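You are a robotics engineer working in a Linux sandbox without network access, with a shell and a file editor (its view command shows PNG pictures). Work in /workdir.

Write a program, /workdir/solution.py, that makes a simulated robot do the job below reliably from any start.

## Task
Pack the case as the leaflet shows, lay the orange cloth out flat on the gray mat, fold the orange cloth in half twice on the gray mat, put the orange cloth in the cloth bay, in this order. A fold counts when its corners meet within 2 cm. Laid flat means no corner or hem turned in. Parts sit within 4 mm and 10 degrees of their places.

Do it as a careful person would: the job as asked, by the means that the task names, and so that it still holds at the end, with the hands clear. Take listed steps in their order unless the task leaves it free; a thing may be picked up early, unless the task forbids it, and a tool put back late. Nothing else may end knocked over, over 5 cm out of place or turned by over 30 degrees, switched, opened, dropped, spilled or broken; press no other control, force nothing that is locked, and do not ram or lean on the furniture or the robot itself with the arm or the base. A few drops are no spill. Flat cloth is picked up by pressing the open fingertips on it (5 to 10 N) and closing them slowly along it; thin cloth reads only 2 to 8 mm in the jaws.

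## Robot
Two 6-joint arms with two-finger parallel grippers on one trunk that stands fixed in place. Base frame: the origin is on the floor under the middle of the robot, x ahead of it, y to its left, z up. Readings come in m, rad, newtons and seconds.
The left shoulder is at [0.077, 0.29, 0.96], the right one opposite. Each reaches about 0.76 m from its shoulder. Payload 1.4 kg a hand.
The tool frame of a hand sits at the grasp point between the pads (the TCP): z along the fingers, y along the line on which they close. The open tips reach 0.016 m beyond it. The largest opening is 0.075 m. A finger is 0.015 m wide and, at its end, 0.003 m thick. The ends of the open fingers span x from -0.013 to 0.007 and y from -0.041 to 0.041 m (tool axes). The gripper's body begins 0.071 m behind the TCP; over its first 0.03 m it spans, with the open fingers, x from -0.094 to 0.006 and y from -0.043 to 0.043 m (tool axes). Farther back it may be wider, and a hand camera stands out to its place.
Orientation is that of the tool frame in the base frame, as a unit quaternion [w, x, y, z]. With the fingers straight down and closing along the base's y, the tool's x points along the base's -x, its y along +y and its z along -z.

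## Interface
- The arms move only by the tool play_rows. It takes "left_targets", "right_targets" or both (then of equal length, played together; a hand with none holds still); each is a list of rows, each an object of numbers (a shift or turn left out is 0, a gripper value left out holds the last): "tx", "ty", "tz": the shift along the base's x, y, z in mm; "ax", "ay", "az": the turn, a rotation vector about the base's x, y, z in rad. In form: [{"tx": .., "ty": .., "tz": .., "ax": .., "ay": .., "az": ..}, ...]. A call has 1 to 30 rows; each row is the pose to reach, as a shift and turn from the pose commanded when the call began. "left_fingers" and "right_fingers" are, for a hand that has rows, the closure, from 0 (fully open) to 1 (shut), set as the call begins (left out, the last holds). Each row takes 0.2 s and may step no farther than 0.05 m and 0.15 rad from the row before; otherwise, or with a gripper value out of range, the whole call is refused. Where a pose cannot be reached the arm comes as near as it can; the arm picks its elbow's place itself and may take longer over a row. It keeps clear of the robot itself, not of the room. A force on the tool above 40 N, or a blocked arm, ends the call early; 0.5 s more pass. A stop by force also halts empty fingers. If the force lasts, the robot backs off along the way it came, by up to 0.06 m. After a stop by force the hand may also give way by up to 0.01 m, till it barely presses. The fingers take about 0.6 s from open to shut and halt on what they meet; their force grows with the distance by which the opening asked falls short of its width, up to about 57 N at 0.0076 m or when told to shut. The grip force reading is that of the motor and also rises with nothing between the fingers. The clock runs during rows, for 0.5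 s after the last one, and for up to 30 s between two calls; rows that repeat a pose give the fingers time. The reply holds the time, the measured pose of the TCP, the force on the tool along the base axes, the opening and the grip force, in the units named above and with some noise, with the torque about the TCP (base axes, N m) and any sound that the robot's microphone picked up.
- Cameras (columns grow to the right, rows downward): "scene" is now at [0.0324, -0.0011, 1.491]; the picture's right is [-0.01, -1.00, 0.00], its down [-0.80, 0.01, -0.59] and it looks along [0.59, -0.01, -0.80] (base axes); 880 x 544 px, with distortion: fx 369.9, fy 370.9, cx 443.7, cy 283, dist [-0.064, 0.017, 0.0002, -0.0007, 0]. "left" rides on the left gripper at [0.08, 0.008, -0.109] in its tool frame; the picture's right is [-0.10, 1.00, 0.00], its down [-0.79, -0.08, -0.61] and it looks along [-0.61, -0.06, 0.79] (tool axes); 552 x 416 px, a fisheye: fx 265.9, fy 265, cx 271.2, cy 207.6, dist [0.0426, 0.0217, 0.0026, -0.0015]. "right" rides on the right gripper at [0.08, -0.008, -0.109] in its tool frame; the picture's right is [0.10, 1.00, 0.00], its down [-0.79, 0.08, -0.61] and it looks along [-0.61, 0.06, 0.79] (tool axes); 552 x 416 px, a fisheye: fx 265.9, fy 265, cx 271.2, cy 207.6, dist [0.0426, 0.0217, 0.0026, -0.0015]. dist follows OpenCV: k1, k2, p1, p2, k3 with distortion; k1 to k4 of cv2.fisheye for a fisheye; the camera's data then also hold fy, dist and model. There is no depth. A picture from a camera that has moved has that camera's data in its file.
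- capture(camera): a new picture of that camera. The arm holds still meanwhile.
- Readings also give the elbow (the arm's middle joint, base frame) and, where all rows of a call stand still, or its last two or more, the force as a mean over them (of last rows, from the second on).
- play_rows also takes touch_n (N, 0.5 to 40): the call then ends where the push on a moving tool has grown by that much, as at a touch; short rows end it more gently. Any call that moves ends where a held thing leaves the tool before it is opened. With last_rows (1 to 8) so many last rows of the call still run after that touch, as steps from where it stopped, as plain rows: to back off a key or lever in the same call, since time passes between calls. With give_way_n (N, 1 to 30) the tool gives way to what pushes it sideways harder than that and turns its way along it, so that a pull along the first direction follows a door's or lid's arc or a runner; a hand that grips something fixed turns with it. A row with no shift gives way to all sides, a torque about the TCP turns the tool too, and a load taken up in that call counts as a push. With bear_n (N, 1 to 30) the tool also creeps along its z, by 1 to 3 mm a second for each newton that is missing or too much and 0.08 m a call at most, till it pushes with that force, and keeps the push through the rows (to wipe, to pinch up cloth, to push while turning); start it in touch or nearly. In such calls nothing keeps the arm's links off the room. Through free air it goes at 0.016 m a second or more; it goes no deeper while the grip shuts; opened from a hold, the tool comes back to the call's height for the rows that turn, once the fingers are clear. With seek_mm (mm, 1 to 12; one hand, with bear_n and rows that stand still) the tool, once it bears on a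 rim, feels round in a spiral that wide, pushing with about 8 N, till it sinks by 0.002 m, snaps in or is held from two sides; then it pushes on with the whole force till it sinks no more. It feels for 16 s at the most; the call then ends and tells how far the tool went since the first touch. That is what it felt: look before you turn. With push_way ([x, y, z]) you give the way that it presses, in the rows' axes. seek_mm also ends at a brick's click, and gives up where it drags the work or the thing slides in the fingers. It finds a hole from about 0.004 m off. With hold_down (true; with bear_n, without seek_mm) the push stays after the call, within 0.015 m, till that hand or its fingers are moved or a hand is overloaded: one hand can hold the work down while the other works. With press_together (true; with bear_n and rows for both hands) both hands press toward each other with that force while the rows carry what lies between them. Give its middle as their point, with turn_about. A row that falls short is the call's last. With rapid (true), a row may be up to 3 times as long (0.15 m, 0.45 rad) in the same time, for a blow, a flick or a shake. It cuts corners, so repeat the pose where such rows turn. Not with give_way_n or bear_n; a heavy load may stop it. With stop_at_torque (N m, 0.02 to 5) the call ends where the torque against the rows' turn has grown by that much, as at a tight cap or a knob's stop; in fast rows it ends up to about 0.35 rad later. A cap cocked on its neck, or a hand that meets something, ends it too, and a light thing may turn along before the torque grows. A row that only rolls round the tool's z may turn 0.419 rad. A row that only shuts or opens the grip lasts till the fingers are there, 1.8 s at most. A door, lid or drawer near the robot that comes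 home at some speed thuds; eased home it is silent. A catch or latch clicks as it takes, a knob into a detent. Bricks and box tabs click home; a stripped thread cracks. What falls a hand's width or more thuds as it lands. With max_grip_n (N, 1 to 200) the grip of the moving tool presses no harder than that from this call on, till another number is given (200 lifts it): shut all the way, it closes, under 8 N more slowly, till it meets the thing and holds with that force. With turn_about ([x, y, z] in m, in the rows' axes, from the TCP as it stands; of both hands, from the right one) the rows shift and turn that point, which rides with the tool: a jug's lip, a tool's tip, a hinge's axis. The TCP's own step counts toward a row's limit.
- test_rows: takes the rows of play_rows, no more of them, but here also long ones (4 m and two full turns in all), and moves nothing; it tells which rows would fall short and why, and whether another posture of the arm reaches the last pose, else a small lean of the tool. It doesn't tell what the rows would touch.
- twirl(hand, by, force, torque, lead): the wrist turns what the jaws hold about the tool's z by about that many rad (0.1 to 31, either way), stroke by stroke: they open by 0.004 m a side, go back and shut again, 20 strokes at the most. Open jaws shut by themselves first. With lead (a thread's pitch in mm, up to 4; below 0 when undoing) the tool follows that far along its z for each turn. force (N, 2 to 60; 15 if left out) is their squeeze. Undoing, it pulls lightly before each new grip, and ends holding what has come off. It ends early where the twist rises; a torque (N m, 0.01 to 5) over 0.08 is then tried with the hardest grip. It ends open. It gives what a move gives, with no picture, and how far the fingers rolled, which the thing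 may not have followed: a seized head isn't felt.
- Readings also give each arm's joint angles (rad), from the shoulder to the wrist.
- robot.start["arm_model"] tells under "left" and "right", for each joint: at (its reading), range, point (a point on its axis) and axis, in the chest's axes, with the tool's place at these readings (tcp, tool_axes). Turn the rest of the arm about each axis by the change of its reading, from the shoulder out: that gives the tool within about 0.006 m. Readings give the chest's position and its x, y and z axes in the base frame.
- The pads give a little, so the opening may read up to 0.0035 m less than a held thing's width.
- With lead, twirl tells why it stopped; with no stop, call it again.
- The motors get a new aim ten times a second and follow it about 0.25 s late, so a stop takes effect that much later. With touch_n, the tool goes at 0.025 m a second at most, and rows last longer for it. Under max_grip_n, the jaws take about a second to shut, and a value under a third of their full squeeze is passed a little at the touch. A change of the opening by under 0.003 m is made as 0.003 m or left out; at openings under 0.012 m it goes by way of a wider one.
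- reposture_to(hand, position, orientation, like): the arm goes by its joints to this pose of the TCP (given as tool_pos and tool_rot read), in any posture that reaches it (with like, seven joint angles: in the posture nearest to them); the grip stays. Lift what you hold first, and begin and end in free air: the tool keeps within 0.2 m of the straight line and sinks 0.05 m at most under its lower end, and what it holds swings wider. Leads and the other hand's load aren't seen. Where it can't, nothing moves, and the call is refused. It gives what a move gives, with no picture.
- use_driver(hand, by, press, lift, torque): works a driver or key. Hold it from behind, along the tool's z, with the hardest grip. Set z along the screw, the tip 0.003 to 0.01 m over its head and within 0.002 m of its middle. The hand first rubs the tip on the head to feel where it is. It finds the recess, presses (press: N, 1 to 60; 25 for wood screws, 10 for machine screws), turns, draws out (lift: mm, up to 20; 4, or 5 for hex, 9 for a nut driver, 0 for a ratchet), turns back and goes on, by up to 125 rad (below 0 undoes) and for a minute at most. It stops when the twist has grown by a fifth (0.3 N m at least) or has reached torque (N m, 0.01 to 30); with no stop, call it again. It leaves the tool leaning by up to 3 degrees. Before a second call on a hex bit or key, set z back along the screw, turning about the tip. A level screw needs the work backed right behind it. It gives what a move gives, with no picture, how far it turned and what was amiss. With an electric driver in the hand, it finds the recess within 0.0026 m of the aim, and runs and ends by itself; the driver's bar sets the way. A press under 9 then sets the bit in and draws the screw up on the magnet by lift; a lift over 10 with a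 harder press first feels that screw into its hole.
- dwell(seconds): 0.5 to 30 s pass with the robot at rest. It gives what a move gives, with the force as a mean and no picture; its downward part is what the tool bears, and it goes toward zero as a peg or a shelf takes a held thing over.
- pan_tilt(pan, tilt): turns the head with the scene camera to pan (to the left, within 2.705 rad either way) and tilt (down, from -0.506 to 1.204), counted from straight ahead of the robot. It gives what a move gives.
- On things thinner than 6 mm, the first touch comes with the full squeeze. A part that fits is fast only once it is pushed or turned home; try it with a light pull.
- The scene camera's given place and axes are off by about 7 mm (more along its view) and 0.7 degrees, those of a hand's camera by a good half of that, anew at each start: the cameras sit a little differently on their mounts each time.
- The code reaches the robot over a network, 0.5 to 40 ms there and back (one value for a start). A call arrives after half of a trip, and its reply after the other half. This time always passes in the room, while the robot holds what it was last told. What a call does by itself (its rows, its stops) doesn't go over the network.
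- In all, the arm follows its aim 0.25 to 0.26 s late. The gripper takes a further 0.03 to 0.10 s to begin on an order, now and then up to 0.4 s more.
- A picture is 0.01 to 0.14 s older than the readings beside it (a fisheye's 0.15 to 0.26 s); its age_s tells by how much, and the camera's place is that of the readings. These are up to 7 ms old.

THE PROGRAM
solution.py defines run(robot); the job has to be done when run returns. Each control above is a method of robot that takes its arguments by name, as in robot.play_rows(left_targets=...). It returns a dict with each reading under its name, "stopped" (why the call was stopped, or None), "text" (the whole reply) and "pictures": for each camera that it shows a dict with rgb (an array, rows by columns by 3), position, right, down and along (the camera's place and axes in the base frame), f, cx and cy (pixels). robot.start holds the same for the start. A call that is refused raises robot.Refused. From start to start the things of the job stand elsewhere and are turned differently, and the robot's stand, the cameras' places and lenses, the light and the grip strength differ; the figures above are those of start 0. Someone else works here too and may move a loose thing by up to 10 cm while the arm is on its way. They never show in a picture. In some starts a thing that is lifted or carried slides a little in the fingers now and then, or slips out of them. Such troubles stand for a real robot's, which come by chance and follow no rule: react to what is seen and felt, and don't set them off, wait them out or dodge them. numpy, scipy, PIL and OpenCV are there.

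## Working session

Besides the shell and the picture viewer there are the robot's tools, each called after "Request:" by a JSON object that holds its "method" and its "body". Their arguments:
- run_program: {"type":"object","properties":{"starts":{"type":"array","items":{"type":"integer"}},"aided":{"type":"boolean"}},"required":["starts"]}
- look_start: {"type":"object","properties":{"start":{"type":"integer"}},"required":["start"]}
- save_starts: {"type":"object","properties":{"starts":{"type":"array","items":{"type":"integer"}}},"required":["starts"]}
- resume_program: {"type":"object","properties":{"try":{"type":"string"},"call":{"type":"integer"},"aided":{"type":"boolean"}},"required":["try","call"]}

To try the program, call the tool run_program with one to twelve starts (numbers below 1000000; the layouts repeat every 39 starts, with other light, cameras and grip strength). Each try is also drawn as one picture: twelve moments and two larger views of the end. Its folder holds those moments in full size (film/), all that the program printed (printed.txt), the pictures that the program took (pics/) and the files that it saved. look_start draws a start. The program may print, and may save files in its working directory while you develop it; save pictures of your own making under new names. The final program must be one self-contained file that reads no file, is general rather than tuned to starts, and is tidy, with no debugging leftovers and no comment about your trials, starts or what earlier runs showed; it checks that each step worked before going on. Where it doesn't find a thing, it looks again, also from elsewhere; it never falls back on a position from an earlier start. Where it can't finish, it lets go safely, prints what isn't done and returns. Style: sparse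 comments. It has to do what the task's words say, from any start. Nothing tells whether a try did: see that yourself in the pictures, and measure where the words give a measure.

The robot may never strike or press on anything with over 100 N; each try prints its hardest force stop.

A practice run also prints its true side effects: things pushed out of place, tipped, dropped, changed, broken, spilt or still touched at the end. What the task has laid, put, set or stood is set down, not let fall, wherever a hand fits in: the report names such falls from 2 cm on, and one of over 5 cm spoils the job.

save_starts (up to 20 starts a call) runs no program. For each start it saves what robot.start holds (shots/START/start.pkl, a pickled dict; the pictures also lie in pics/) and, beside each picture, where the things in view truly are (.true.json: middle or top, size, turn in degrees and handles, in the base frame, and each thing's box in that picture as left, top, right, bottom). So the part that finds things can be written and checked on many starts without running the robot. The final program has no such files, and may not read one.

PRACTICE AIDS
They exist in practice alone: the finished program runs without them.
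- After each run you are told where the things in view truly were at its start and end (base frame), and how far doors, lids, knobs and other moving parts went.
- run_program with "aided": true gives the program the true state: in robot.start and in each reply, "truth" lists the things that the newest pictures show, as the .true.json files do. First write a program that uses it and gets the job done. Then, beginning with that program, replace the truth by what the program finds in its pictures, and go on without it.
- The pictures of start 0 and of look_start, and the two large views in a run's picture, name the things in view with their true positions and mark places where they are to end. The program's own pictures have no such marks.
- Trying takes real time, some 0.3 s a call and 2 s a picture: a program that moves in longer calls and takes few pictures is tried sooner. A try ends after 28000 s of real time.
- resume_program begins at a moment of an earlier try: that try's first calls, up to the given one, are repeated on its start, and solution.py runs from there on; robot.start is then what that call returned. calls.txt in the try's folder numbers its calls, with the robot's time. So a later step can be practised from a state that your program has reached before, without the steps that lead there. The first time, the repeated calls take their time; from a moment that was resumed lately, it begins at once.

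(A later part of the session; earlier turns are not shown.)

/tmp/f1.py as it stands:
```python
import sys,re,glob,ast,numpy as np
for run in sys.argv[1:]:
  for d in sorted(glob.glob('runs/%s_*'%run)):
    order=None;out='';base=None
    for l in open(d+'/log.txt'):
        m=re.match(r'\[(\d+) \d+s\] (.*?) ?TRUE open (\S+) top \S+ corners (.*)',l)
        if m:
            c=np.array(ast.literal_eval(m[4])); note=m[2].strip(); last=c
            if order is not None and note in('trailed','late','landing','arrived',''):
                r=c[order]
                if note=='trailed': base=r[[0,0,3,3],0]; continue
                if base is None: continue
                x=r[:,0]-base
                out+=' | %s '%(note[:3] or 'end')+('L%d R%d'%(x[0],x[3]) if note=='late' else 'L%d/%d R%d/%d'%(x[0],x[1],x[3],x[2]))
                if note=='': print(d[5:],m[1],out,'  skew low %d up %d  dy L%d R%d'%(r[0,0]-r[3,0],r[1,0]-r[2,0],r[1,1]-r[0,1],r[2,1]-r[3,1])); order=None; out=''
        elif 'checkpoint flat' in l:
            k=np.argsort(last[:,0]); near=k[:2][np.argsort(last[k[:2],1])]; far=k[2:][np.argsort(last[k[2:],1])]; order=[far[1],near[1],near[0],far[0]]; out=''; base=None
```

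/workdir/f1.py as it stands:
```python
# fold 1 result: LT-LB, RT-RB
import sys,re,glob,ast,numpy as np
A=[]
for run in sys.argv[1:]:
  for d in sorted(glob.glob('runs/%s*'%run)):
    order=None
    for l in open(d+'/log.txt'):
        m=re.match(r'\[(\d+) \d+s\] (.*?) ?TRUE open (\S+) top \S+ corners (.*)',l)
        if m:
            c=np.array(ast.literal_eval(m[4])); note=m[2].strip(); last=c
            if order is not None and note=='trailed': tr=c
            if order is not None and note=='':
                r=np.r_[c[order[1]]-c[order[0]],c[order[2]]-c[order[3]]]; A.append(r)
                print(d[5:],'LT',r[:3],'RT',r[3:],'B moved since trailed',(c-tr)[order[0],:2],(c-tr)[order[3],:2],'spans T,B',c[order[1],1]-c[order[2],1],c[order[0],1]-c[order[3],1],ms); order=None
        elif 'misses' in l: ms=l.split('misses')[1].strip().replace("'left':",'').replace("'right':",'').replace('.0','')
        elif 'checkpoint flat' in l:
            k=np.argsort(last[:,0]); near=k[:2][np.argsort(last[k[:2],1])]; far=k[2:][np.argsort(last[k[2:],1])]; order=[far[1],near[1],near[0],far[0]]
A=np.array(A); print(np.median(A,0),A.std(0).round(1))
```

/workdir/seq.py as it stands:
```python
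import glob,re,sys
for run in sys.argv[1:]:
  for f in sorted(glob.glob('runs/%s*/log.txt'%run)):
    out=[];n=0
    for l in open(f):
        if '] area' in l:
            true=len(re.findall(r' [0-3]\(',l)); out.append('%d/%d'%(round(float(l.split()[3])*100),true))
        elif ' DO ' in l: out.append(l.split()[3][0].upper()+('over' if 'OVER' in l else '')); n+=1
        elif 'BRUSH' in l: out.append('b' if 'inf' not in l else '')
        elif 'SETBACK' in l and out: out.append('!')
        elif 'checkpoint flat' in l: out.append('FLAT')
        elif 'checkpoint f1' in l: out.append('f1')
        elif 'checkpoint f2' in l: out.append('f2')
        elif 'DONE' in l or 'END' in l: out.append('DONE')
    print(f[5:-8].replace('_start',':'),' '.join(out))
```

Request:
{"method": "run_program", "body": {"starts": [0,1,4,7,8,11,14,19,25,32,33,35], "aided": true}}

```text
start 0: the program ran to its end; ended at 317 s after 173 calls; force stops 1, the hardest at 40 N; side effects: none; picture: runs/057_start0/film.png
truly, at the start (base frame, m): splicing block middle [0.3, -0.381, 0.764], turned 5.0 degrees; leader roll middle [0.418, -0.372, 0.757], turned 75.0 degrees; leader roll middle [0.411, -0.461, 0.753], turned 178.0 degrees; splicing roll middle [0.31, -0.53, 0.748], turned -111.0 degrees; head brush middle [0.58, -0.435, 0.784], turned 35.0 degrees; oil bottle middle [0.572, -0.343, 0.786], turned -160.0 degrees; head cleaner bottle middle [0.491, -0.483, 0.778], turned -9.0 degrees; swab tube middle [0.572, -0.527, 0.779], turned 74.0 degrees; orange cloth middle [0.459, 0.244, 0.753], its own corners [[0.447, 0.353, 0.746], [0.47, 0.293, 0.741], [0.539, 0.15, 0.746], [0.383, 0.254, 0.741]], 29% lying open; gray mat top [0.445, 0.14, 0.74], turned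 -90.0 degrees; cloth bay top [0.508, -0.182, 0.753], turned -90.0 degrees; case board middle [0.445, -0.26, 0.744], turned -90.0 degrees; tape care case middle [0.445, -0.182, 0.774], turned -90.0 degrees
truly, at the end (base frame, m): splicing block middle [0.3, -0.381, 0.764], turned 5.0 degrees; leader roll middle [0.418, -0.372, 0.757], turned 75.0 degrees; leader roll middle [0.411, -0.461, 0.753], turned 178.0 degrees; splicing roll middle [0.31, -0.53, 0.748], turned -111.0 degrees; head brush middle [0.58, -0.435, 0.784], turned 35.0 degrees; oil bottle middle [0.572, -0.343, 0.786], turned -160.0 degrees; head cleaner bottle middle [0.491, -0.483, 0.778], turned -9.0 degrees; swab tube middle [0.572, -0.527, 0.779], turned 74.0 degrees; orange cloth middle [0.506, -0.172, 0.756], its own corners [[0.444, -0.107, 0.754], [0.451, -0.111, 0.76], [0.437, -0.104, 0.758], [0.444, -0.107, 0.755]], 26% lying open; gray mat top [0.445, 0.14, 0.74], turned -90.0 degrees; cloth bay top [0.508, -0.182, 0.753], turned -90.0 degrees

start 1: the program ran to its end; ended at 365 s after 207 calls; force stops 0; side effects: none; picture: runs/057_start1/film.png
truly, at the start (base frame, m): splicing block middle [0.281, -0.46, 0.764], turned 0.0 degrees; leader roll middle [0.391, -0.452, 0.757], turned -102.0 degrees; leader roll middle [0.277, -0.382, 0.757], turned -90.0 degrees; splicing roll middle [0.264, -0.542, 0.748], turned 60.0 degrees; head brush middle [0.487, -0.444, 0.784], turned 154.0 degrees; oil bottle middle [0.412, -0.58, 0.777], turned 1.0 degrees; head cleaner bottle middle [0.544, -0.425, 0.787], turned 130.0 degrees; swab tube middle [0.45, -0.544, 0.755], turned 178.0 degrees; orange cloth middle [0.388, 0.194, 0.758], its own corners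 [[0.372, 0.286, 0.741], [0.399, 0.211, 0.741], [0.457, 0.119, 0.741], [0.3, 0.17, 0.741]], 27% lying open; gray mat top [0.395, 0.09, 0.74], turned -90.0 degrees; cloth bay top [0.458, -0.232, 0.753], turned -90.0 degrees; case board middle [0.395, -0.31, 0.744], turned -90.0 degrees; tape care case middle [0.395, -0.232, 0.774], turned -90.0 degrees
truly, at the end (base frame, m): splicing block middle [0.281, -0.46, 0.764], turned 0.0 degrees; leader roll middle [0.391, -0.452, 0.757], turned -102.0 degrees; leader roll middle [0.277, -0.382, 0.757], turned -90.0 degrees; splicing roll middle [0.264, -0.542, 0.748], turned 60.0 degrees; head brush middle [0.487, -0.444, 0.784], turned 154.0 degrees; oil bottle middle [0.412, -0.58, 0.777], turned 1.0 degrees; head cleaner bottle middle [0.544, -0.425, 0.787], turned 130.0 degrees; swab tube middle [0.45, -0.544, 0.755], turned 178.0 degrees; orange cloth middle [0.456, -0.233, 0.757], its own corners [[0.391, -0.177, 0.754], [0.395, -0.173, 0.758], [0.384, -0.166, 0.754], [0.391, -0.175, 0.755]], 25% lying open; gray mat top [0.395, 0.09, 0.74], turned -90.0 degrees; cloth bay top [0.458, -0.232, 0.753], turned -90.0 degrees; case board middle [0.395, -0.31, 0.744], turned -90.0 degrees

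start 4: the program ran to its end; ended at 424 s after 246 calls; force stops 0; side effects: none; picture: runs/057_start4/film.png
truly, at the start (base frame, m): splicing block middle [0.289, -0.515, 0.761], turned -138.0 degrees; leader roll middle [0.519, -0.376, 0.757], turned -172.0 degrees; leader roll middle [0.383, -0.537, 0.748], turned 70.0 degrees; splicing roll middle [0.512, -0.541, 0.748], turned -126.0 degrees; head brush middle [0.44, -0.449, 0.784], turned -168.0 degrees; oil bottle middle [0.449, -0.583, 0.777], turned -101.0 degrees; head cleaner bottle middle [0.427, -0.373, 0.787], turned -105.0 degrees; swab tube middle [0.365, -0.408, 0.788], turned 50.0 degrees; orange cloth middle [0.349, 0.141, 0.754], its own corners [[0.34, 0.259, 0.741], [0.364, 0.176, 0.741], [0.417, 0.072, 0.741], [0.421, 0.143, 0.741]], 25% lying open; gray mat top [0.395, 0.09, 0.74], turned -90.0 degrees; cloth bay top [0.458, -0.232, 0.753], turned -90.0 degrees; case board middle [0.395, -0.31, 0.744], turned -90.0 degrees; tape care case middle [0.395, -0.232, 0.774], turned -90.0 degrees
truly, at the end (base frame, m): splicing block middle [0.289, -0.515, 0.761], turned -138.0 degrees; leader roll middle [0.519, -0.376, 0.757], turned -172.0 degrees; leader roll middle [0.383, -0.537, 0.748], turned 70.0 degrees; splicing roll middle [0.512, -0.541, 0.748], turned -126.0 degrees; head brush middle [0.44, -0.449, 0.784], turned -168.0 degrees; oil bottle middle [0.449, -0.583, 0.777], turned -101.0 degrees; head cleaner bottle middle [0.427, -0.373, 0.787], turned -105.0 degrees; swab tube middle [0.365, -0.408, 0.788], turned 50.0 degrees; orange cloth middle [0.461, -0.234, 0.758], its own corners [[0.395, -0.173, 0.754], [0.411, -0.169, 0.755], [0.391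, -0.178, 0.761], [0.394, -0.166, 0.763]], 26% lying open; gray mat top [0.395, 0.09, 0.74], turned -90.0 degrees; cloth bay top [0.458, -0.232, 0.753], turned -90.0 degrees; case board middle [0.395, -0.31, 0.744], turned -90.0 degrees; tape care case middle [0.395, -0.232, 0.774], turned -90.0 degrees

start 7: the program ran to its end; ended at 405 s after 226 calls; force stops 0; side effects: none; picture: runs/057_start7/film.png
truly, at the start (base frame, m): splicing block middle [0.474, -0.631, 0.755], turned 26.0 degrees; leader roll middle [0.389, -0.611, 0.748], turned 139.0 degrees; leader roll middle [0.383, -0.499, 0.757], turned -84.0 degrees; splicing roll middle [0.292, -0.558, 0.753], turned -172.0 degrees; head brush middle [0.461, -0.47, 0.784], turned 12.0 degrees; oil bottle middle [0.252, -0.619, 0.777], turned -132.0 degrees; head cleaner bottle middle [0.519, -0.488, 0.787], turned -111.0 degrees; swab tube middle [0.355, -0.419, 0.788], turned 50.0 degrees; orange cloth middle [0.414, 0.115, 0.757], its own corners [[0.416, 0.23, 0.741], [0.421, 0.134, 0.741], [0.478, 0.009, 0.741], [0.332, 0.11, 0.741]], 27% lying open; gray mat top [0.395, 0.04, 0.74], turned -90.0 degrees; cloth bay top [0.458, -0.282, 0.753], turned -90.0 degrees; case board middle [0.395, -0.36, 0.744], turned -90.0 degrees; tape care case middle [0.395, -0.282, 0.774], turned -90.0 degrees
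truly, at the end (base frame, m): splicing block middle [0.474, -0.631, 0.755], turned 26.0 degrees; leader roll middle [0.389, -0.611, 0.748], turned 139.0 degrees; leader roll middle [0.383, -0.499, 0.757], turned -84.0 degrees; splicing roll middle [0.292, -0.558, 0.753], turned -172.0 degrees; head brush middle [0.461, -0.47, 0.784], turned 12.0 degrees; oil bottle middle [0.252, -0.619, 0.777], turned -132.0 degrees; head cleaner bottle middle [0.519, -0.488, 0.787], turned -111.0 degrees; swab tube middle [0.355, -0.419, 0.788], turned 50.0 degrees; orange cloth middle [0.25, 0.048, 0.75], its own corners [[0.261, 0.136, 0.74], [0.217, -0.077, 0.747], [0.205, -0.077, 0.741], [0.289, 0.137, 0.743]], 28% lying open; gray mat top [0.395, 0.04, 0.74], turned -90.0 degrees; cloth bay top [0.458, -0.282, 0.753], turned -90.0 degrees; tape care case middle [0.395, -0.282, 0.774], turned -90.0 degrees; case board middle [0.395, -0.36, 0.744], turned -90.0 degrees; case leaflet middle [0.683, -0.161, 0.873], turned -87.0 degrees
The fold is not true; starting over.

start 8: the program ran to its end; ended at 431 s after 238 calls; force stops 0; side effects: none; picture: runs/057_start8/film.png
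truly, at the start (base frame, m): splicing block middle [0.353, -0.403, 0.763], turned -85.0 degrees; leader roll middle [0.307, -0.282, 0.757], turned -90.0 degrees; leader roll middle [0.209, -0.29, 0.757], turned -173.0 degrees; splicing roll middle [0.416, -0.377, 0.757], turned -11.0 degrees; head brush middle [0.304, -0.408, 0.775], turned 63.0 degrees; oil bottle middle [0.299, -0.477, 0.777], turned -165.0 degrees; head cleaner bottle middle [0.487, -0.463, 0.778], turned 113.0 degrees; swab tube middle [0.404, -0.467, 0.779], turned -71.0 degrees; orange cloth middle [0.301, 0.241, 0.758], its own corners [[0.289, 0.354, 0.742], [0.305, 0.265, 0.741], [0.369, 0.173, 0.741], [0.227, 0.194, 0.741]], 23% lying open; gray mat top [0.345, 0.19, 0.74], turned -90.0 degrees; cloth bay top [0.408, -0.132, 0.753], turned -90.0 degrees; case board middle [0.345, -0.21, 0.744], turned -90.0 degrees; tape care case middle [0.345, -0.132, 0.774], turned -90.0 degrees; case leaflet middle [0.667, -0.024, 0.873], turned -80.0 degrees; blue t-shirt middle [0.635, -0.396, 0.775], its own corners (two of the hem, then the upper outer ends) [[0.63, -0.477, 0.742], [0.612, -0.401, 0.741], [0.733, -0.38, 0.741], [0.562, -0.457, 0.743]], the middle of its top edge [0.688, -0.304, 0.742], 17% lying open
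truly, at the end (base frame, m): splicing block middle [0.353, -0.403, 0.763], turned -85.0 degrees; leader roll middle [0.307, -0.282, 0.757], turned -90.0 degrees; leader roll middle [0.209, -0.29, 0.757], turned -173.0 degrees; splicing roll middle [0.416, -0.377, 0.757], turned -11.0 degrees; head brush middle [0.304, -0.408, 0.775], turned 63.0 degrees; oil bottle middle [0.299, -0.477, 0.777], turned -165.0 degrees; head cleaner bottle middle [0.487, -0.463, 0.778], turned 113.0 degrees; swab tube middle [0.404, -0.467, 0.779], turned -71.0 degrees; orange cloth middle [0.404, 0.161, 0.743], its own corners [[0.299, 0.311, 0.741], [0.258, 0.061, 0.741], [0.515, 0.012, 0.741], [0.528, 0.276, 0.741]], 92% lying open; gray mat top [0.345, 0.19, 0.74], turned -90.0 degrees; cloth bay top [0.408, -0.132, 0.753], turned -90.0 degrees; tape care case middle [0.345, -0.132, 0.774], turned -90.0 degrees; case board middle [0.345, -0.21, 0.744], turned -90.0 degrees; case leaflet middle [0.667, -0.024, 0.873], turned -80.0 degrees
Trying again: the cloth was not pinched

start 11: the program ran to its end; ended at 401 s after 244 calls; force stops 0; side effects: none; picture: runs/057_start11/film.png
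truly, at the start (base frame, m): splicing block middle [0.434, -0.67, 0.755], turned 62.0 degrees; leader roll middle [0.207, -0.484, 0.757], turned 75.0 degrees; leader roll middle [0.252, -0.6, 0.756], turned 1.0 degrees; splicing roll middle [0.301, -0.478, 0.757], turned 39.0 degrees; head brush middle [0.297, -0.68, 0.775], turned 38.0 degrees; oil bottle middle [0.369, -0.494, 0.786], turned 21.0 degrees; head cleaner bottle middle [0.481, -0.498, 0.787], turned -90.0 degrees; swab tube middle [0.492, -0.585, 0.788], turned 2.0 degrees; orange cloth middle [0.332, 0.11, 0.757], its own corners [[0.339, 0.215, 0.741], [0.339, 0.137, 0.74], [0.395, -0.011, 0.741], [0.249, 0.132, 0.741]], 31% lying open; gray mat top [0.345, -0.01, 0.74], turned -90.0 degrees; cloth bay top [0.408, -0.332, 0.753], turned -90.0 degrees; case board middle [0.345, -0.41, 0.744], turned -90.0 degrees; tape care case middle [0.345, -0.332, 0.774], turned -90.0 degrees; case leaflet middle [0.664, -0.058, 0.873], turned -84.0 degrees
truly, at the end (base frame, m): splicing block middle [0.434, -0.67, 0.755], turned 62.0 degrees; leader roll middle [0.207, -0.484, 0.757], turned 75.0 degrees; leader roll middle [0.252, -0.6, 0.756], turned 1.0 degrees; splicing roll middle [0.301, -0.478, 0.757], turned 39.0 degrees; head brush middle [0.297, -0.68, 0.775], turned 38.0 degrees; oil bottle middle [0.369, -0.494, 0.786], turned 21.0 degrees; head cleaner bottle middle [0.481, -0.498, 0.787], turned -90.0 degrees; swab tube middle [0.492, -0.585, 0.788], turned 2.0 degrees; orange cloth middle [0.342, 0.13, 0.746], its own corners [[0.283, 0.188, 0.741], [0.312, 0.163, 0.785], [0.28, 0.194, 0.75], [0.275, 0.187, 0.743]], 25% lying open; gray mat top [0.345, -0.01, 0.74], turned -90.0 degrees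; cloth bay top [0.408, -0.332, 0.753], turned -90.0 degrees; case board middle [0.345, -0.41, 0.744], turned -90.0 degrees; tape care case middle [0.345, -0.332, 0.774], turned -90.0 degrees
Trying again: the cloth was not pinched
The fold is not true; starting over.
Trying again: the cloth was not pinched
Trying again: the cloth was not pinched

start 14: the program ran to its end; ended at 419 s after 241 calls; force stops 0; side effects: none; picture: runs/057_start14/film.png
truly, at the start (base frame, m): splicing block middle [0.511, -0.567, 0.755], turned -23.0 degrees; leader roll middle [0.322, -0.386, 0.757], turned -176.0 degrees; leader roll middle [0.249, -0.382, 0.757], turned -94.0 degrees; splicing roll middle [0.512, -0.372, 0.757], turned 104.0 degrees; head brush middle [0.424, -0.572, 0.775], turned -146.0 degrees; oil bottle middle [0.441, -0.395, 0.786], turned 39.0 degrees; head cleaner bottle middle [0.339, -0.573, 0.778], turned -35.0 degrees; swab tube middle [0.379, -0.535, 0.755], turned 23.0 degrees; orange cloth middle [0.332, 0.104, 0.757], its own corners [[0.341, 0.222, 0.743], [0.343, 0.125, 0.741], [0.399, 0.035, 0.741], [0.235, 0.097, 0.74]], 28% lying open; gray mat top [0.395, 0.09, 0.74], turned -90.0 degrees; cloth bay top [0.458, -0.232, 0.753], turned -90.0 degrees; case board middle [0.395, -0.31, 0.744], turned -90.0 degrees; tape care case middle [0.395, -0.232, 0.774], turned -90.0 degrees
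truly, at the end (base frame, m): splicing block middle [0.511, -0.567, 0.755], turned -23.0 degrees; leader roll middle [0.322, -0.386, 0.757], turned -176.0 degrees; leader roll middle [0.249, -0.382, 0.757], turned -94.0 degrees; splicing roll middle [0.512, -0.372, 0.757], turned 104.0 degrees; head brush middle [0.424, -0.572, 0.775], turned -146.0 degrees; oil bottle middle [0.441, -0.395, 0.786], turned 39.0 degrees; head cleaner bottle middle [0.339, -0.573, 0.778], turned -35.0 degrees; swab tube middle [0.379, -0.535, 0.755], turned 23.0 degrees; orange cloth middle [0.381, 0.069, 0.742], its own corners [[0.26, -0.073, 0.742], [0.243, 0.187, 0.741], [0.501, 0.211, 0.741], [0.516, -0.053, 0.741]], 96% lying open; gray mat top [0.395, 0.09, 0.74], turned -90.0 degrees; cloth bay top [0.458, -0.232, 0.753], turned -90.0 degrees; tape care case middle [0.395, -0.232, 0.774], turned -90.0 degrees; case board middle [0.395, -0.31, 0.744], turned -90.0 degrees; case leaflet middle [0.684, -0.158, 0.873], turned -88.0 degrees
The fold is not true; starting over.

start 19: the program ran to its end; ended at 423 s after 236 calls; force stops 0; side effects: none; picture: runs/057_start19/film.png
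truly, at the start (base frame, m): splicing block middle [0.546, -0.522, 0.755], turned 172.0 degrees; leader roll middle [0.312, -0.448, 0.756], turned 87.0 degrees; leader roll middle [0.297, -0.342, 0.757], turned -153.0 degrees; splicing roll middle [0.529, -0.344, 0.757], turned -16.0 degrees; head brush middle [0.518, -0.414, 0.784], turned 116.0 degrees; oil bottle middle [0.413, -0.331, 0.786], turned -119.0 degrees; head cleaner bottle middle [0.595, -0.348, 0.787], turned 126.0 degrees; swab tube middle [0.435, -0.509, 0.779], turned -155.0 degrees; orange cloth middle [0.396, 0.195, 0.754], its own corners [[0.374, 0.287, 0.741], [0.415, 0.22, 0.741], [0.476, 0.126, 0.741], [0.303, 0.143, 0.741]], 29% lying open; gray mat top [0.445, 0.14, 0.74], turned -90.0 degrees; cloth bay top [0.508, -0.182, 0.753], turned -90.0 degrees; case board middle [0.445, -0.26, 0.744], turned -90.0 degrees; tape care case middle [0.445, -0.182, 0.774], turned -90.0 degrees
truly, at the end (base frame, m): splicing block middle [0.546, -0.522, 0.755], turned 172.0 degrees; leader roll middle [0.312, -0.448, 0.756], turned 87.0 degrees; leader roll middle [0.297, -0.342, 0.757], turned -153.0 degrees; splicing roll middle [0.529, -0.344, 0.757], turned -16.0 degrees; head brush middle [0.518, -0.414, 0.784], turned 116.0 degrees; oil bottle middle [0.413, -0.331, 0.786], turned -119.0 degrees; head cleaner bottle middle [0.595, -0.348, 0.787], turned 126.0 degrees; swab tube middle [0.435, -0.509, 0.779], turned -155.0 degrees; orange cloth middle [0.364, 0.062, 0.744], its own corners [[0.31, 0.194, 0.745], [0.316, 0.195, 0.744], [0.293, -0.065, 0.744], [0.302, -0.062, 0.743]], 48% lying open; gray mat top [0.445, 0.14, 0.74], turned -90.0 degrees; cloth bay top [0.509, -0.183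, 0.753], turned -90.0 degrees; tape care case middle [0.445, -0.183, 0.774], turned -90.0 degrees; case board middle [0.445, -0.26, 0.744], turned -90.0 degrees
Trying again: the cloth was not pinched
Trying again: the cloth was not pinched
Trying again: the cloth was not pinched

start 25: the program ran to its end; ended at 309 s after 174 calls; force stops 1, the hardest at 40 N; side effects: none; picture: runs/057_start25/film.png
truly, at the start (base frame, m): splicing block middle [0.272, -0.514, 0.761], turned -84.0 degrees; leader roll middle [0.357, -0.382, 0.757], turned -90.0 degrees; leader roll middle [0.277, -0.382, 0.757], turned -90.0 degrees; splicing roll middle [0.529, -0.564, 0.748], turned 121.0 degrees; head brush middle [0.449, -0.543, 0.775], turned -135.0 degrees; oil bottle middle [0.253, -0.44, 0.786], turned -144.0 degrees; head cleaner bottle middle [0.441, -0.448, 0.787], turned 106.0 degrees; swab tube middle [0.535, -0.444, 0.788], turned -155.0 degrees; orange cloth middle [0.438, 0.186, 0.755], its own corners [[0.419, 0.274, 0.741], [0.448, 0.202, 0.741], [0.51, 0.105, 0.741], [0.345, 0.15, 0.741]], 27% lying open; gray mat top [0.395, 0.09, 0.74], turned -90.0 degrees; cloth bay top [0.458, -0.232, 0.753], turned -90.0 degrees; tape care case middle [0.395, -0.232, 0.774], turned -90.0 degrees; case board middle [0.395, -0.31, 0.744], turned -90.0 degrees; case leaflet middle [0.709, -0.094, 0.873], turned -101.0 degrees
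truly, at the end (base frame, m): splicing block middle [0.272, -0.514, 0.761], turned -84.0 degrees; leader roll middle [0.357, -0.382, 0.757], turned -90.0 degrees; leader roll middle [0.277, -0.382, 0.757], turned -90.0 degrees; splicing roll middle [0.529, -0.564, 0.748], turned 121.0 degrees; head brush middle [0.449, -0.543, 0.775], turned -135.0 degrees; oil bottle middle [0.253, -0.44, 0.786], turned -144.0 degrees; head cleaner bottle middle [0.441, -0.448, 0.787], turned 106.0 degrees; swab tube middle [0.535, -0.444, 0.788], turned -155.0 degrees; orange cloth middle [0.453, -0.239, 0.757], its own corners [[0.389, -0.185, 0.754], [0.386, -0.182, 0.758], [0.38, -0.172, 0.756], [0.385, -0.185, 0.755]], 26% lying open; gray mat top [0.395, 0.09, 0.74], turned -90.0 degrees; cloth bay top [0.458, -0.232, 0.753], turned -90.0 degrees

start 32: the program ran to its end; ended at 438 s after 264 calls; force stops 0; side effects: none; picture: runs/057_start32/film.png
truly, at the start (base frame, m): splicing block middle [0.494, -0.504, 0.764], turned 176.0 degrees; leader roll middle [0.37, -0.475, 0.757], turned 43.0 degrees; leader roll middle [0.19, -0.491, 0.757], turned 1.0 degrees; splicing roll middle [0.448, -0.565, 0.748], turned 6.0 degrees; head brush middle [0.271, -0.521, 0.784], turned -119.0 degrees; oil bottle middle [0.382, -0.541, 0.786], turned 77.0 degrees; head cleaner bottle middle [0.438, -0.629, 0.778], turned -44.0 degrees; swab tube middle [0.216, -0.6, 0.755], turned -180.0 degrees; orange cloth middle [0.386, 0.095, 0.754], its own corners [[0.378, 0.21, 0.743], [0.392, 0.123, 0.741], [0.432, 0.015, 0.742], [0.478, 0.106, 0.742]], 30% lying open; gray mat top [0.345, 0.04, 0.74], turned -90.0 degrees; cloth bay top [0.408, -0.282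, 0.753], turned -90.0 degrees; case board middle [0.345, -0.36, 0.744], turned -90.0 degrees; tape care case middle [0.345, -0.282, 0.774], turned -90.0 degrees
truly, at the end (base frame, m): splicing block middle [0.494, -0.504, 0.764], turned 176.0 degrees; leader roll middle [0.37, -0.475, 0.757], turned 43.0 degrees; leader roll middle [0.19, -0.491, 0.757], turned 1.0 degrees; splicing roll middle [0.448, -0.565, 0.748], turned 6.0 degrees; head brush middle [0.271, -0.521, 0.784], turned -119.0 degrees; oil bottle middle [0.382, -0.541, 0.786], turned 77.0 degrees; head cleaner bottle middle [0.438, -0.629, 0.778], turned -44.0 degrees; swab tube middle [0.216, -0.6, 0.755], turned -180.0 degrees; orange cloth middle [0.465, 0.041, 0.748], its own corners [[0.513, -0.099, 0.741], [0.34, 0.085, 0.749], [0.521, 0.191, 0.744], [0.448, -0.021, 0.75]], 43% lying open; gray mat top [0.345, 0.04, 0.74], turned -90.0 degrees; cloth bay top [0.408, -0.282, 0.753], turned -90.0 degrees; tape care case middle [0.345, -0.282, 0.774], turned -90.0 degrees; case board middle [0.345, -0.36, 0.744], turned -90.0 degrees; case leaflet middle [0.654, -0.203, 0.873], turned -89.0 degrees
The fold is not true; starting over.

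start 33: the program ran to its end; ended at 311 s after 174 calls; force stops 0; side effects: none; picture: runs/057_start33/film.png
truly, at the start (base frame, m): splicing block middle [0.289, -0.465, 0.751], turned -8.0 degrees; leader roll middle [0.307, -0.332, 0.757], turned -90.0 degrees; leader roll middle [0.227, -0.332, 0.757], turned -90.0 degrees; splicing roll middle [0.277, -0.525, 0.748], turned 130.0 degrees; head brush middle [0.337, -0.501, 0.775], turned -47.0 degrees; oil bottle middle [0.334, -0.406, 0.786], turned 78.0 degrees; head cleaner bottle middle [0.459, -0.37, 0.787], turned 124.0 degrees; swab tube middle [0.478, -0.501, 0.779], turned -132.0 degrees; orange cloth middle [0.319, 0.226, 0.754], its own corners [[0.321, 0.34, 0.741], [0.332, 0.266, 0.741], [0.402, 0.136, 0.741], [0.24, 0.218, 0.741]], 30% lying open; gray mat top [0.345, 0.14, 0.74], turned -90.0 degrees; cloth bay top [0.408, -0.182, 0.753], turned -90.0 degrees; case board middle [0.345, -0.26, 0.744], turned -90.0 degrees; tape care case middle [0.345, -0.182, 0.774], turned -90.0 degrees; case leaflet middle [0.664, 0.015, 0.873], turned -89.0 degrees; blue t-shirt middle [0.635, -0.446, 0.775], its own corners (two of the hem, then the upper outer ends) [[0.63, -0.527, 0.742], [0.612, -0.451, 0.741], [0.733, -0.43, 0.741], [0.562, -0.507, 0.743]], the middle of its top edge [0.688, -0.354, 0.742], 17% lying open
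truly, at the end (base frame, m): splicing block middle [0.289, -0.465, 0.751], turned -8.0 degrees; leader roll middle [0.307, -0.332, 0.757], turned -90.0 degrees; leader roll middle [0.227, -0.332, 0.757], turned -90.0 degrees; splicing roll middle [0.277, -0.525, 0.748], turned 130.0 degrees; head brush middle [0.337, -0.501, 0.775], turned -47.0 degrees; oil bottle middle [0.334, -0.406, 0.786], turned 78.0 degrees; head cleaner bottle middle [0.459, -0.37, 0.787], turned 124.0 degrees; swab tube middle [0.478, -0.501, 0.779], turned -132.0 degrees; orange cloth middle [0.418, -0.181, 0.756], its own corners [[0.358, -0.109, 0.755], [0.365, -0.122, 0.762], [0.36, -0.107, 0.761], [0.359, -0.11, 0.757]], 26% lying open; gray mat top [0.345, 0.14, 0.74], turned -90.0 degrees; cloth bay top [0.408, -0.182, 0.753], turned -90.0 degrees; case board middle [0.345, -0.26, 0.744], turned -90.0 degrees

start 35: the program ran to its end; ended at 411 s after 250 calls; force stops 0; side effects: none; picture: runs/057_start35/film.png
truly, at the start (base frame, m): splicing block middle [0.459, -0.424, 0.764], turned -54.0 degrees; leader roll middle [0.365, -0.576, 0.748], turned -30.0 degrees; leader roll middle [0.291, -0.551, 0.748], turned 4.0 degrees; splicing roll middle [0.246, -0.44, 0.757], turned -20.0 degrees; head brush middle [0.412, -0.542, 0.75], turned 1.0 degrees; oil bottle middle [0.516, -0.422, 0.786], turned 9.0 degrees; head cleaner bottle middle [0.372, -0.403, 0.787], turned -74.0 degrees; swab tube middle [0.535, -0.558, 0.779], turned -32.0 degrees; orange cloth middle [0.346, 0.196, 0.755], its own corners [[0.345, 0.312, 0.743], [0.368, 0.236, 0.741], [0.418, 0.099, 0.743], [0.278, 0.21, 0.741]], 28% lying open; gray mat top [0.395, 0.09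, 0.74], turned -90.0 degrees; cloth bay top [0.458, -0.232, 0.753], turned -90.0 degrees; case board middle [0.395, -0.31, 0.744], turned -90.0 degrees; tape care case middle [0.395, -0.232, 0.774], turned -90.0 degrees
truly, at the end (base frame, m): splicing block middle [0.459, -0.424, 0.764], turned -54.0 degrees; leader roll middle [0.365, -0.576, 0.748], turned -30.0 degrees; leader roll middle [0.291, -0.551, 0.748], turned 4.0 degrees; splicing roll middle [0.246, -0.44, 0.757], turned -20.0 degrees; head brush middle [0.412, -0.542, 0.75], turned 1.0 degrees; oil bottle middle [0.516, -0.422, 0.786], turned 9.0 degrees; head cleaner bottle middle [0.372, -0.403, 0.787], turned -74.0 degrees; swab tube middle [0.535, -0.558, 0.779], turned -32.0 degrees; orange cloth middle [0.369, 0.132, 0.746], its own corners [[0.306, 0.189, 0.749], [0.305, 0.196, 0.748], [0.305, 0.194, 0.741], [0.323, 0.189, 0.74]], 24% lying open; gray mat top [0.395, 0.09, 0.74], turned -90.0 degrees; cloth bay top [0.458, -0.232, 0.753], turned -90.0 degrees; tape care case middle [0.395, -0.232, 0.774], turned -90.0 degrees; case board middle [0.395, -0.31, 0.744], turned -90.0 degrees; case leaflet middle [0.732, -0.103, 0.873], turned -95.0 degrees
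Trying again: the cloth was not pinched
```

```bash
cd /workdir; python3 rel.py 057; python3 seq.py 057; python3 /tmp/f1.py 057; grep -c SHORT runs/057*/log.txt | tr '\n' ' '
```

```text
057_start0  {4.2@9} | top 2,-4,1 2,-111,104 19,-122,107 [163] | arr 3,-3,1 -4,-23,43 18,-38,43 [60] | arr 3,-2,1 -2,-17,44 20,-32,43 [57] | - 3,-1,1 -10,4,3 4,6,15 [18] L135 136 129 132 | - 1,0,1 -12,4,1 3,6,8 [16] L133 135 131 128 | shu 1,-1,1 -12,3,1 2,2,6 [14] | arr 1,0,1 -6,3,4 9,-4,7 [16] | bay 0,0,1 -7,3,4 7,-4,6 [15]
057_start1  {2.2@57} | top 4,-1,1 7,-136,104 23,-135,114 [178] | arr 3,-1,1 -9,-30,41 15,-35,47 [60] | arr 3,-1,1 -6,-18,41 18,-24,47 [55] | - 0,-1,1 -10,9,0 4,4,4 [15] L137 136 130 132 | - 0,0,1 -11,11,0 1,4,3 [15] L134 136 131 132 | shu 0,1,1 -12,11,0 0,4,4 [16] | arr 0,2,2 -8,12,3 6,4,5 [16] | bay 0,2,1 -7,11,0 4,4,4 [13]
057_start11  {6.4@22} L109 266 122 264 BAD L130 272 122 264 {6.9@24} L114 270 122 264 {6.7@22} L115 268 122 264 {2.2@58} | top 1,-2,1 14,-57,92 23,-134,95 [165] | arr -3,0,1 5,-2,4 42,-63,30 [82] | arr -5,0,1 0,6,5 40,-55,32 [77]
057_start14  {2.2@57} | top 6,-2,2 24,-133,121 23,-133,110 [181] | arr 6,0,1 22,8,6 10,-18,26 [34] | arr 5,0,1 23,15,5 10,-11,26 [35] | - 5,0,1 20,14,4 7,2,5 [24] L138 137 128 120 | - 3,0,2 19,13,3 10,5,2 [23] L133 135 135 117 BAD
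057_start19  {1.7@50} L122 272 125 262 {0.0@36} L122 272 126 262 {0.0@38}
057_start25  {2.3@58} | top 0,-4,1 -4,-115,99 13,-138,101 [171] | arr -1,-3,1 -10,-28,28 11,-48,37 [61] | arr -1,-3,2 -9,-18,30 13,-37,37 [53] | - -3,-3,2 -11,7,3 -1,3,6 [13] L138 136 130 131 | - -3,-3,2 -11,9,2 -3,2,4 [14] L134 137 128 133 | shu -4,0,1 -12,11,1 -5,3,3 [16] | arr -3,0,2 -9,12,3 -2,2,4 [15] | bay -4,0,1 -9,13,2 -3,3,4 [15]
057_start32  {3.1@7} | top -11,-1,6 -11,-115,121 51,-123,87 [167] | arr -11,0,6 -12,-19,43 49,-43,17 [74] | arr -11,0,6 -11,-8,43 51,-32,16 [71] | - -12,0,7 -15,8,18 43,-29,5 [70] L126 131 117 123 | - -18,-1,7 -16,10,7 32,-8,18 [52] L120 135 114 137 BAD
057_start33  {2.2@50} | top 3,-5,1 3,-105,95 24,-129,98 [163] | arr 3,-5,1 6,-26,44 29,-44,42 [67] | arr 3,-5,1 6,-24,44 29,-41,42 [65] | - 3,-5,2 0,2,12 12,-9,15 [21] L134 131 133 135 | - -1,-4,3 0,5,4 9,-6,8 [14] L133 131 133 134 | shu -1,-4,2 0,5,3 9,-7,6 [15] | arr 1,0,3 3,2,7 10,-14,7 [18] | bay 1,-1,2 2,2,6 7,-13,7 [16]
057_start35  {2.4@51} | top -19,2,0 -23,-118,103 -25,-118,94 [158] | arr -18,4,0 -16,-40,40 -18,-42,31 [59] | arr -19,4,0 -16,-35,41 -17,-36,32 [56] | - -19,4,0 -19,6,14 -18,-1,12 [24] L135 133 136 129 | - -19,5,0 -18,7,8 -15,1,9 [20] L134 133 138 131 | shu -19,6,1 -19,8,9 -18,1,9 [22]
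057_start4  {2.0@55} | top -12,-2,-1 -13,-120,94 -10,-120,91 [152] | arr -12,-1,-1 -13,-38,31 -8,-40,24 [50] | arr -12,-1,-1 -12,-32,30 -7,-35,23 [45] | - -14,-3,0 -16,10,11 -11,3,12 [21] L137 135 128 134 | - -16,0,0 -19,8,6 -14,1,7 [21] L132 134 132 134 | shu -16,-1,0 -20,7,6 -17,0,8 [22] | arr -16,-5,-1 -18,2,8 -20,-10,6 [23] | bay -16,-4,-1 -17,3,8 -20,-9,6 [22]
057_start7  {2.3@57} | top 2,-2,1 15,-125,112 13,-131,103 [168] | arr 0,-1,1 6,-13,44 16,-46,44 [65] | arr 0,-1,1 10,-13,49 19,-39,45 [62] | - -2,-1,1 5,23,2 6,7,5 [25] L133 132 127 141 | - -4,0,1 3,24,0 2,4,3 [25] L132 132 123 142 | shu -3,0,1 3,22,0 3,-1,3 [23] | arr -1,0,1 17,14,4 11,-17,4 [31] | bay 0,0,1 18,13,4 10,-15,4 [29] | - 0,0,1 18,13,4 10,-15,4 [29] L134 136 132 129 BAD
057:0 28/2 D 32/2 L 88/4 94/4 96/4 97/4 FLAT 49/2 f1 26/1 26/1 f2 DONE
057:1 27/3 D 34/3 L 92/4 L 88/4 b 91/4  94/4 96/4 96/4 FLAT 50/2 f1 26/1 26/1 f2 DONE
057:11 31/3 L 94/4 96/4 97/4 FLAT 49/2 f1 ! 48/2 L 90/4 96/4 97/4 FLAT 48/2 f1 ! 48/2 f1 ! 48/2 f1
057:14 28/3 D 30/3 L 92/4 95/4 96/4 97/4 FLAT 50/2 f1 24/2 24/2 F 37/3 L 51/3 L 84/4 96/4
057:19 28/2 D 31/3 L 46/3 L 74/3 L 84/4  b 86/4 b 90/4 93/4 96/4 96/4 FLAT 49/2 f1 ! 49/2 f1 ! 49/2 f1 !
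057:25 28/3 D 31/3 L 90/4 95/4 96/4 97/4 FLAT 48/2 f1 26/1 26/1 f2 DONE
057:32 29/1 L 80/3 L 82/3 b 85/3 Lover 62/2 L 96/4 98/4 FLAT 44/1 f1 23/0 23/1 F 23/1 L 28/1 L
057:33 29/2 D 33/3 L 90/4 94/4 95/4 96/4 FLAT 48/2 f1 25/1 25/1 f2 DONE
057:35 27/2 L 57/3 L 81/3 90/4 91/4 90/4 L 86/4    b 88/4 91/4 93/3 93/3 FLAT 48/2 f1 25/1 26/1 f2 !
057:4 24/2 L 48/3 L 84/3 L 83/3 b 83/4    b 91/4 b 91/4 93/4 94/4 96/4 FLAT 49/2 f1 26/1 26/1 f2 DONE
057:7 28/3 D 34/3 L 94/4 96/4 97/4 98/4 FLAT 50/2 f1 26/1 26/1 f2 28/1 F 32/2 L
057:8 23/3 D 26/4 L ! 28/3 F 28/1 L 49/2 L 68/2 L 70/3 L 70/2 L 65/3 F 55/2 L
057_start0 109  | lat L-7 R4 | arr L-16/-4 R3/7 | end L-29/-27 R-10/-15   skew low -17 up -10  dy L-4 R0
057_start1 143  | lat L-2 R2 | arr L-12/1 R1/10 | end L-22/-18 R-14/-16   skew low -17 up -11  dy L-1 R-3
057_start11 83  | lat L-8 R5 | arr L-16/-4 R5/7 | end L-29/-29 R-10/-13   skew low -16 up -13  dy L-8 R-4
057_start11 176  | lat L-8 R7 | arr L-20/-7 R5/9 | end L-32/-29 R-7/-15   skew low -17 up -6  dy L-4 R1
057_start14 111  | lat L-2 R2 | arr L-11/5 R0/11 | end L-28/-22 R-18/-19   skew low -20 up -13  dy L-2 R-2
057_start19 175  | lat L7 R-12 | arr L5/10 R-24/-7 | end L-10/-12 R-37/-32   skew low 24 up 17  dy L2 R1
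057_start25 110  | lat L-1 R0 | arr L-7/0 R0/6 | end L-18/-18 R-15/-19   skew low -11 up -7  dy L-4 R0
057_start32 155  | lat L0 R3 | arr L-6/-14 R1/-7 | end L-25/-37 R-18/-32   skew low -9 up -7  dy L-1 R0
057_start33 110  | lat L-4 R3 | arr L-9/2 R3/5 | end L-24/-20 R-11/-17   skew low -25 up -15  dy L-4 R-2
057_start35 192  | lat L0 R0 | arr L1/-3 R-3/7 | end L-3/-22 R-18/-15   skew low 29 up 7  dy L1 R2
057_start4 182  | lat L1 R-2 | arr L3/5 R-3/11 | end L-5/-17 R-17/-20   skew low 12 up 3  dy L-2 R-1
057_start7 109  | lat L-2 R1 | arr L-9/1 R2/13 | end L-18/-14 R-13/-13   skew low -8 up -4  dy L0 R-4
runs/057_start0/log.txt:0 runs/057_start1/log.txt:0 runs/057_start11/log.txt:0 runs/057_start14/log.txt:0 runs/057_start19/log.txt:0 runs/057_start25/log.txt:1 runs/057_start32/log.txt:0 runs/057_start33/log.txt:0 runs/057_start35/log.txt:0 runs/057_start4/log.txt:2 runs/057_start7/log.txt:0 runs/057_start8/log.txt:0 
```

```bash
cd /workdir && diff <(sed -n '/^class Hands/,/^class Spreader/p;/^class Folder/,/^class ClothJob/p' runs/053_start0/solution.py) <(sed -n '/^class Hands/,/^class Spreader/p;/^class Folder/,/^class ClothJob/p' runs/057_start0/solution.py) | cut -c1-170 | head -150; grep -n "^DOUBLING" -A1 runs/05[347]_start*/solution.py | cut -d: -f2- | sort | uniq -c | head
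```

```text
21a22,45
>     def passing(self, goals):
>         """In which order both hands had best swing to these poses, and how far apart the arms stay then."""
>         paths = {arm: [arm.aimed, *self.rig.swing(arm, goals[arm])] for arm in self.arms}
>         apart = arms_apart(*(balls_of(arm, np.array([arm.true_at(q) for q in path])) for arm, path in paths.items()))
>         rows = np.minimum(np.arange(1, max(apart.shape))[:, None], np.array(apart.shape) - 1)
>         left, right = self.arms
>         options = [([(left, right)], apart[tuple(rows.T)].min()),
>                    ([(left,), (right,)], min(apart[1:, 0].min(), apart[-1].min())),
>                    ([(right,), (left,)], min(apart[0, 1:].min(), apart[:, -1].min()))]
>         log('   passing', np.array([o[1] for o in options]))  # DEV
>         return max(options, key=lambda option: min(option[1], 0.02))
> 
>     def swing(self, goals, opening):
>         """Swings the hands to poses; hands that would meet on the way first draw apart."""
>         for _ in range(3):
>             order, room = self.passing(goals) if len(goals) == 2 else ([goals], np.inf)
>             between = (self.rig.left.at - self.rig.right.at) * (1, 1, 0)
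>             if room > 0.008 or norm(between) > 0.25:
>                 break
>             for arm in self.arms:
>                 with contextlib.suppress(Unfinished):
>                     self.rig.move(arm, [shifted(arm.T, 0.03 * arm.side * unit(between) + 0.01 * UP)], rest=1)
>         return next(filter(None, (self.rig.go({arm: goals[arm] for arm in arms}, opening) for arms in order)), None)
> 
26c50
<         grid = np.array(list(itertools.product((-0.9, -0.6, -0.3, 0, 0.3, 0.6, 0.9), LEANS, ROLLS)))
---
>         grid = combined((-0.9, -0.6, -0.3, 0, 0.3, 0.6, 0.9), LEANS, ROLLS)
31c55
<             self.rig.go(goals, OPEN)
---
>             self.swing(goals, OPEN)
65,66c89,90
<             rows = [(nudged(T, share * gap(T, on)), unit(gap(T, on)[:3])) for T, on, count in zip(poses, poses[1:], counts)
<                     for share in np.arange(1, count + 1) / count]
---
>             rows = [(nudged(T, share * gap(T, on)), unit(gap(T, on)[:3]))
>                     for T, on, count in zip(poses, poses[1:], counts) for share in np.arange(1, count + 1) / count]
85c109,110
<         self.check(rig.go(handling.above(self.room, 0, 0.17, 0.06), {arm: handling.opening * (arm not in handling.helpers) for arm in arms}))
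---
>         openings = {arm: handling.opening * (arm not in handling.helpers) for arm in arms}
>         self.check(self.swing(handling.above(self.room, 0, 0.17, 0.06), openings))
107c132
<         """Takes up all the layers at a side: the outer finger, skimming the mat, closes on the inner one at the first point.
---
>         """Takes up all layers at a side: the outer finger, skimming the mat, closes on the inner one at the first point.
109c134
<         If a point is to be pinned, the other hand bears on it meanwhile, so that the layers don't slide on each other."""
---
>         If a point is to be pinned, the other hand bears on it meanwhile, so that the layers don't shift."""
129c154
<         self.test_grip(handling, {arm: -inward}, thickest)
---
>         self.test_grip(handling, {arm: -inward}, SINGLE, thickest)
131c156
<     def test_grip(self, handling, outward, thickest=OPEN):
---
>     def test_grip(self, handling, outward, thinnest=(EMPTY, EMPTY), thickest=OPEN):
135c160
<         if not all(EMPTY < arm.width < thickest for arm in handling.arms):
---
>         if not all(thinnest[bool(arm.squeeze < 35)] < arm.width < thickest for arm in handling.arms):
165c190,191
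<             self.bear(handling, k, [({arm: shift * share for arm, shift in shifts.items()}, newtons)], handling.opening * share)
---
>             step = {arm: shift * share for arm, shift in shifts.items()}
>             self.bear(handling, k, [(step, newtons)], handling.opening * share)
218c244
<         middle = vec(max(0.305, x - 0.135), np.clip(0.07, y - 0.05, y + 0.045), TABLE_Z)
---
>         middle = vec(max(0.32, x - 0.12), np.clip(0.07, y - 0.05, y + 0.045), TABLE_Z)
223c249,250
<             turns[arm] = np.minimum(np.arange(len(routes[arm])) / 4, 1) * wrap(-arm.side * np.pi / 2 - heading_of(grip.along))
---
>             shares = np.minimum(np.arange(len(routes[arm])) / 4, 1)
>             turns[arm] = shares * wrap(-arm.side * np.pi / 2 - heading_of(grip.along))
228,229c255,256
<         """How far each hand's landing is from its place over the corner under it, and whether both are seen."""
<         corners, misses = Outline(self.rig.scene(), self.hands.site).corners, {}
---
>         """How far each hand's landing is from its place over the corner under it, and whether that hem lies flat."""
>         outline, misses, ends = Outline(self.rig.scene(), self.hands.site), {}, []
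233,234c260,261
<             seen = [(corner.point - expected) * (1, 1, 0) for corner in corners
<                     if corner.flaw < 2 and corner.inward @ vec(1, -arm.side, 0) > 1.2 and norm(corner.point - expected) < reach]
---
>             seen = [corner for corner in outline.corners if corner.flaw < 2
>                     and corner.inward @ vec(1, -arm.side, 0) > 1.2 and norm(corner.point - expected) < reach]
236c263,264
<                 misses[arm] = min(seen, key=norm)
---
>                 ends.append(min(seen, key=lambda corner: norm(corner.point - expected)))
>                 misses[arm] = (ends[-1].point - expected) * (1, 1, 0)
240c268,269
<         return dict(zip(fold.arms, (left - excess, right + excess))), len(misses) == 2
---
>         flat = len(ends) == 2 and outline.strays(*ends) + 0.25 * abs(left[0] - right[0]) < 0.013
>         return dict(zip(fold.arms, (left - excess, right + excess))), flat
273a303
>         dips = np.outer((0, 0, 0.2, 0.5, 0.8, 1, 1, 1), TRAIL * into)
275c305
<                         opening=PAIR_BITE + LEEWAY, slack=0.15, dips=np.outer((0, 0, 0.2, 0.5, 0.8, 1, 1, 1), TRAIL * into))
---
>                         opening=PAIR_BITE + LEEWAY, slack=0.15, dips=dips)
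312a343,361
>     def iron(self, quad):
>         """The left hand strokes the stack's open corner flat while the right one pins the crease; or it just presses."""
>         hands, (left, right) = self.hands, self.hands.arms
>         crease, side = self.across(quad, 0.03, 0.021)
>         way = unit(quad[3].point - quad[0].point)
>         stroke = Handling(self.room, {left: [side - 0.058 * way]}, {left: heading_of(way)}, slides={left: 0.058 * way},
>                           opening=0.0, dips=[0.5 * way])
>         if stroke.feasible:
>             stroke.assist(self.room, right, crease + 0.016 * way)
>         log('iron', stroke.cost, len(stroke.helpers))  # DEV
>         if stroke.helpers:
>             hands.press(stroke, 2.5)
>             hands.slide(stroke, 0, stroke.slides | {right: 0.0}, 2.5)
>             peek(hands, 'ironed')  # DEV
>         else:
>             stroke = Handling(self.room, {left: [side - 0.02 * way]}, {left: heading_of(way)}, opening=0.02, slack=1.2)
>             hands.press(stroke, PINCH_N)
>         hands.withdraw(stroke)
> 
320c369,370
<         stow = Handling(self.room, {arm: route}, {arm: heading_of(into)}, {arm: turns}, opening=STACK_BITE + LEEWAY, slack=0.2)
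---
>         stow = Handling(self.room, {arm: route}, {arm: heading_of(into)}, {arm: turns},
>                         opening=STACK_BITE + LEEWAY, slack=0.2)
333,334c383,384
<     def stowed(self):
<         """Whether the folded cloth lies inside its bay."""
---
>     def stowed(self, leeway):
>         """Whether the folded cloth lies inside its bay; its upper layers seem to reach farther from the camera."""
345c395,396
<         return bool(np.all(np.abs(own) < BAY_HALF + 0.004) and quad and sides_of(quad)[3] < 0.143)
---
>         inside = np.all((own > -BAY_HALF - 0.004) & (own < BAY_HALF + (0.012, 0.004)))
>         return bool(inside and quad and sides_of(quad)[3] < 0.143 + leeway)
     35 --
     12 2645:DOUBLING = np.array([(-0.02, 0, 0.22), (0.04, 0, 0.188), (0.1, 0, 0.158), (0.144, 0, 0.125), (0.137, 0, 0.099),
     12 2688:DOUBLING = np.array([(-0.02, 0, 0.22), (0.04, 0, 0.188), (0.1, 0, 0.158), (0.144, 0, 0.125), (0.137, 0, 0.099),
     12 2716:DOUBLING = np.array([(-0.02, 0, 0.22), (0.04, 0, 0.188), (0.1, 0, 0.158), (0.144, 0, 0.125), (0.137, 0, 0.099),
      1 runs/053_start0/solution.py-2646-                     (0.107, 0, 0.079), (0.066, 0, 0.052), (0.023, 0, 0.021), (0.016, 0, 0.002)])
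      1 runs/053_start1/solution.py-2646-                     (0.107, 0, 0.079), (0.066, 0, 0.052), (0.023, 0, 0.021), (0.016, 0, 0.002)])
      1 runs/053_start11/solution.py-2646-                     (0.107, 0, 0.079), (0.066, 0, 0.052), (0.023, 0, 0.021), (0.016, 0, 0.002)])
      1 runs/053_start19/solution.py-2646-                     (0.107, 0, 0.079), (0.066, 0, 0.052), (0.023, 0, 0.021), (0.016, 0, 0.002)])
      1 runs/053_start25/solution.py-2646-                     (0.107, 0, 0.079), (0.066, 0, 0.052), (0.023, 0, 0.021), (0.016, 0, 0.002)])
      1 runs/053_start32/solution.py-2646-                     (0.107, 0, 0.079), (0.066, 0, 0.052), (0.023, 0, 0.021), (0.016, 0, 0.002)])
```

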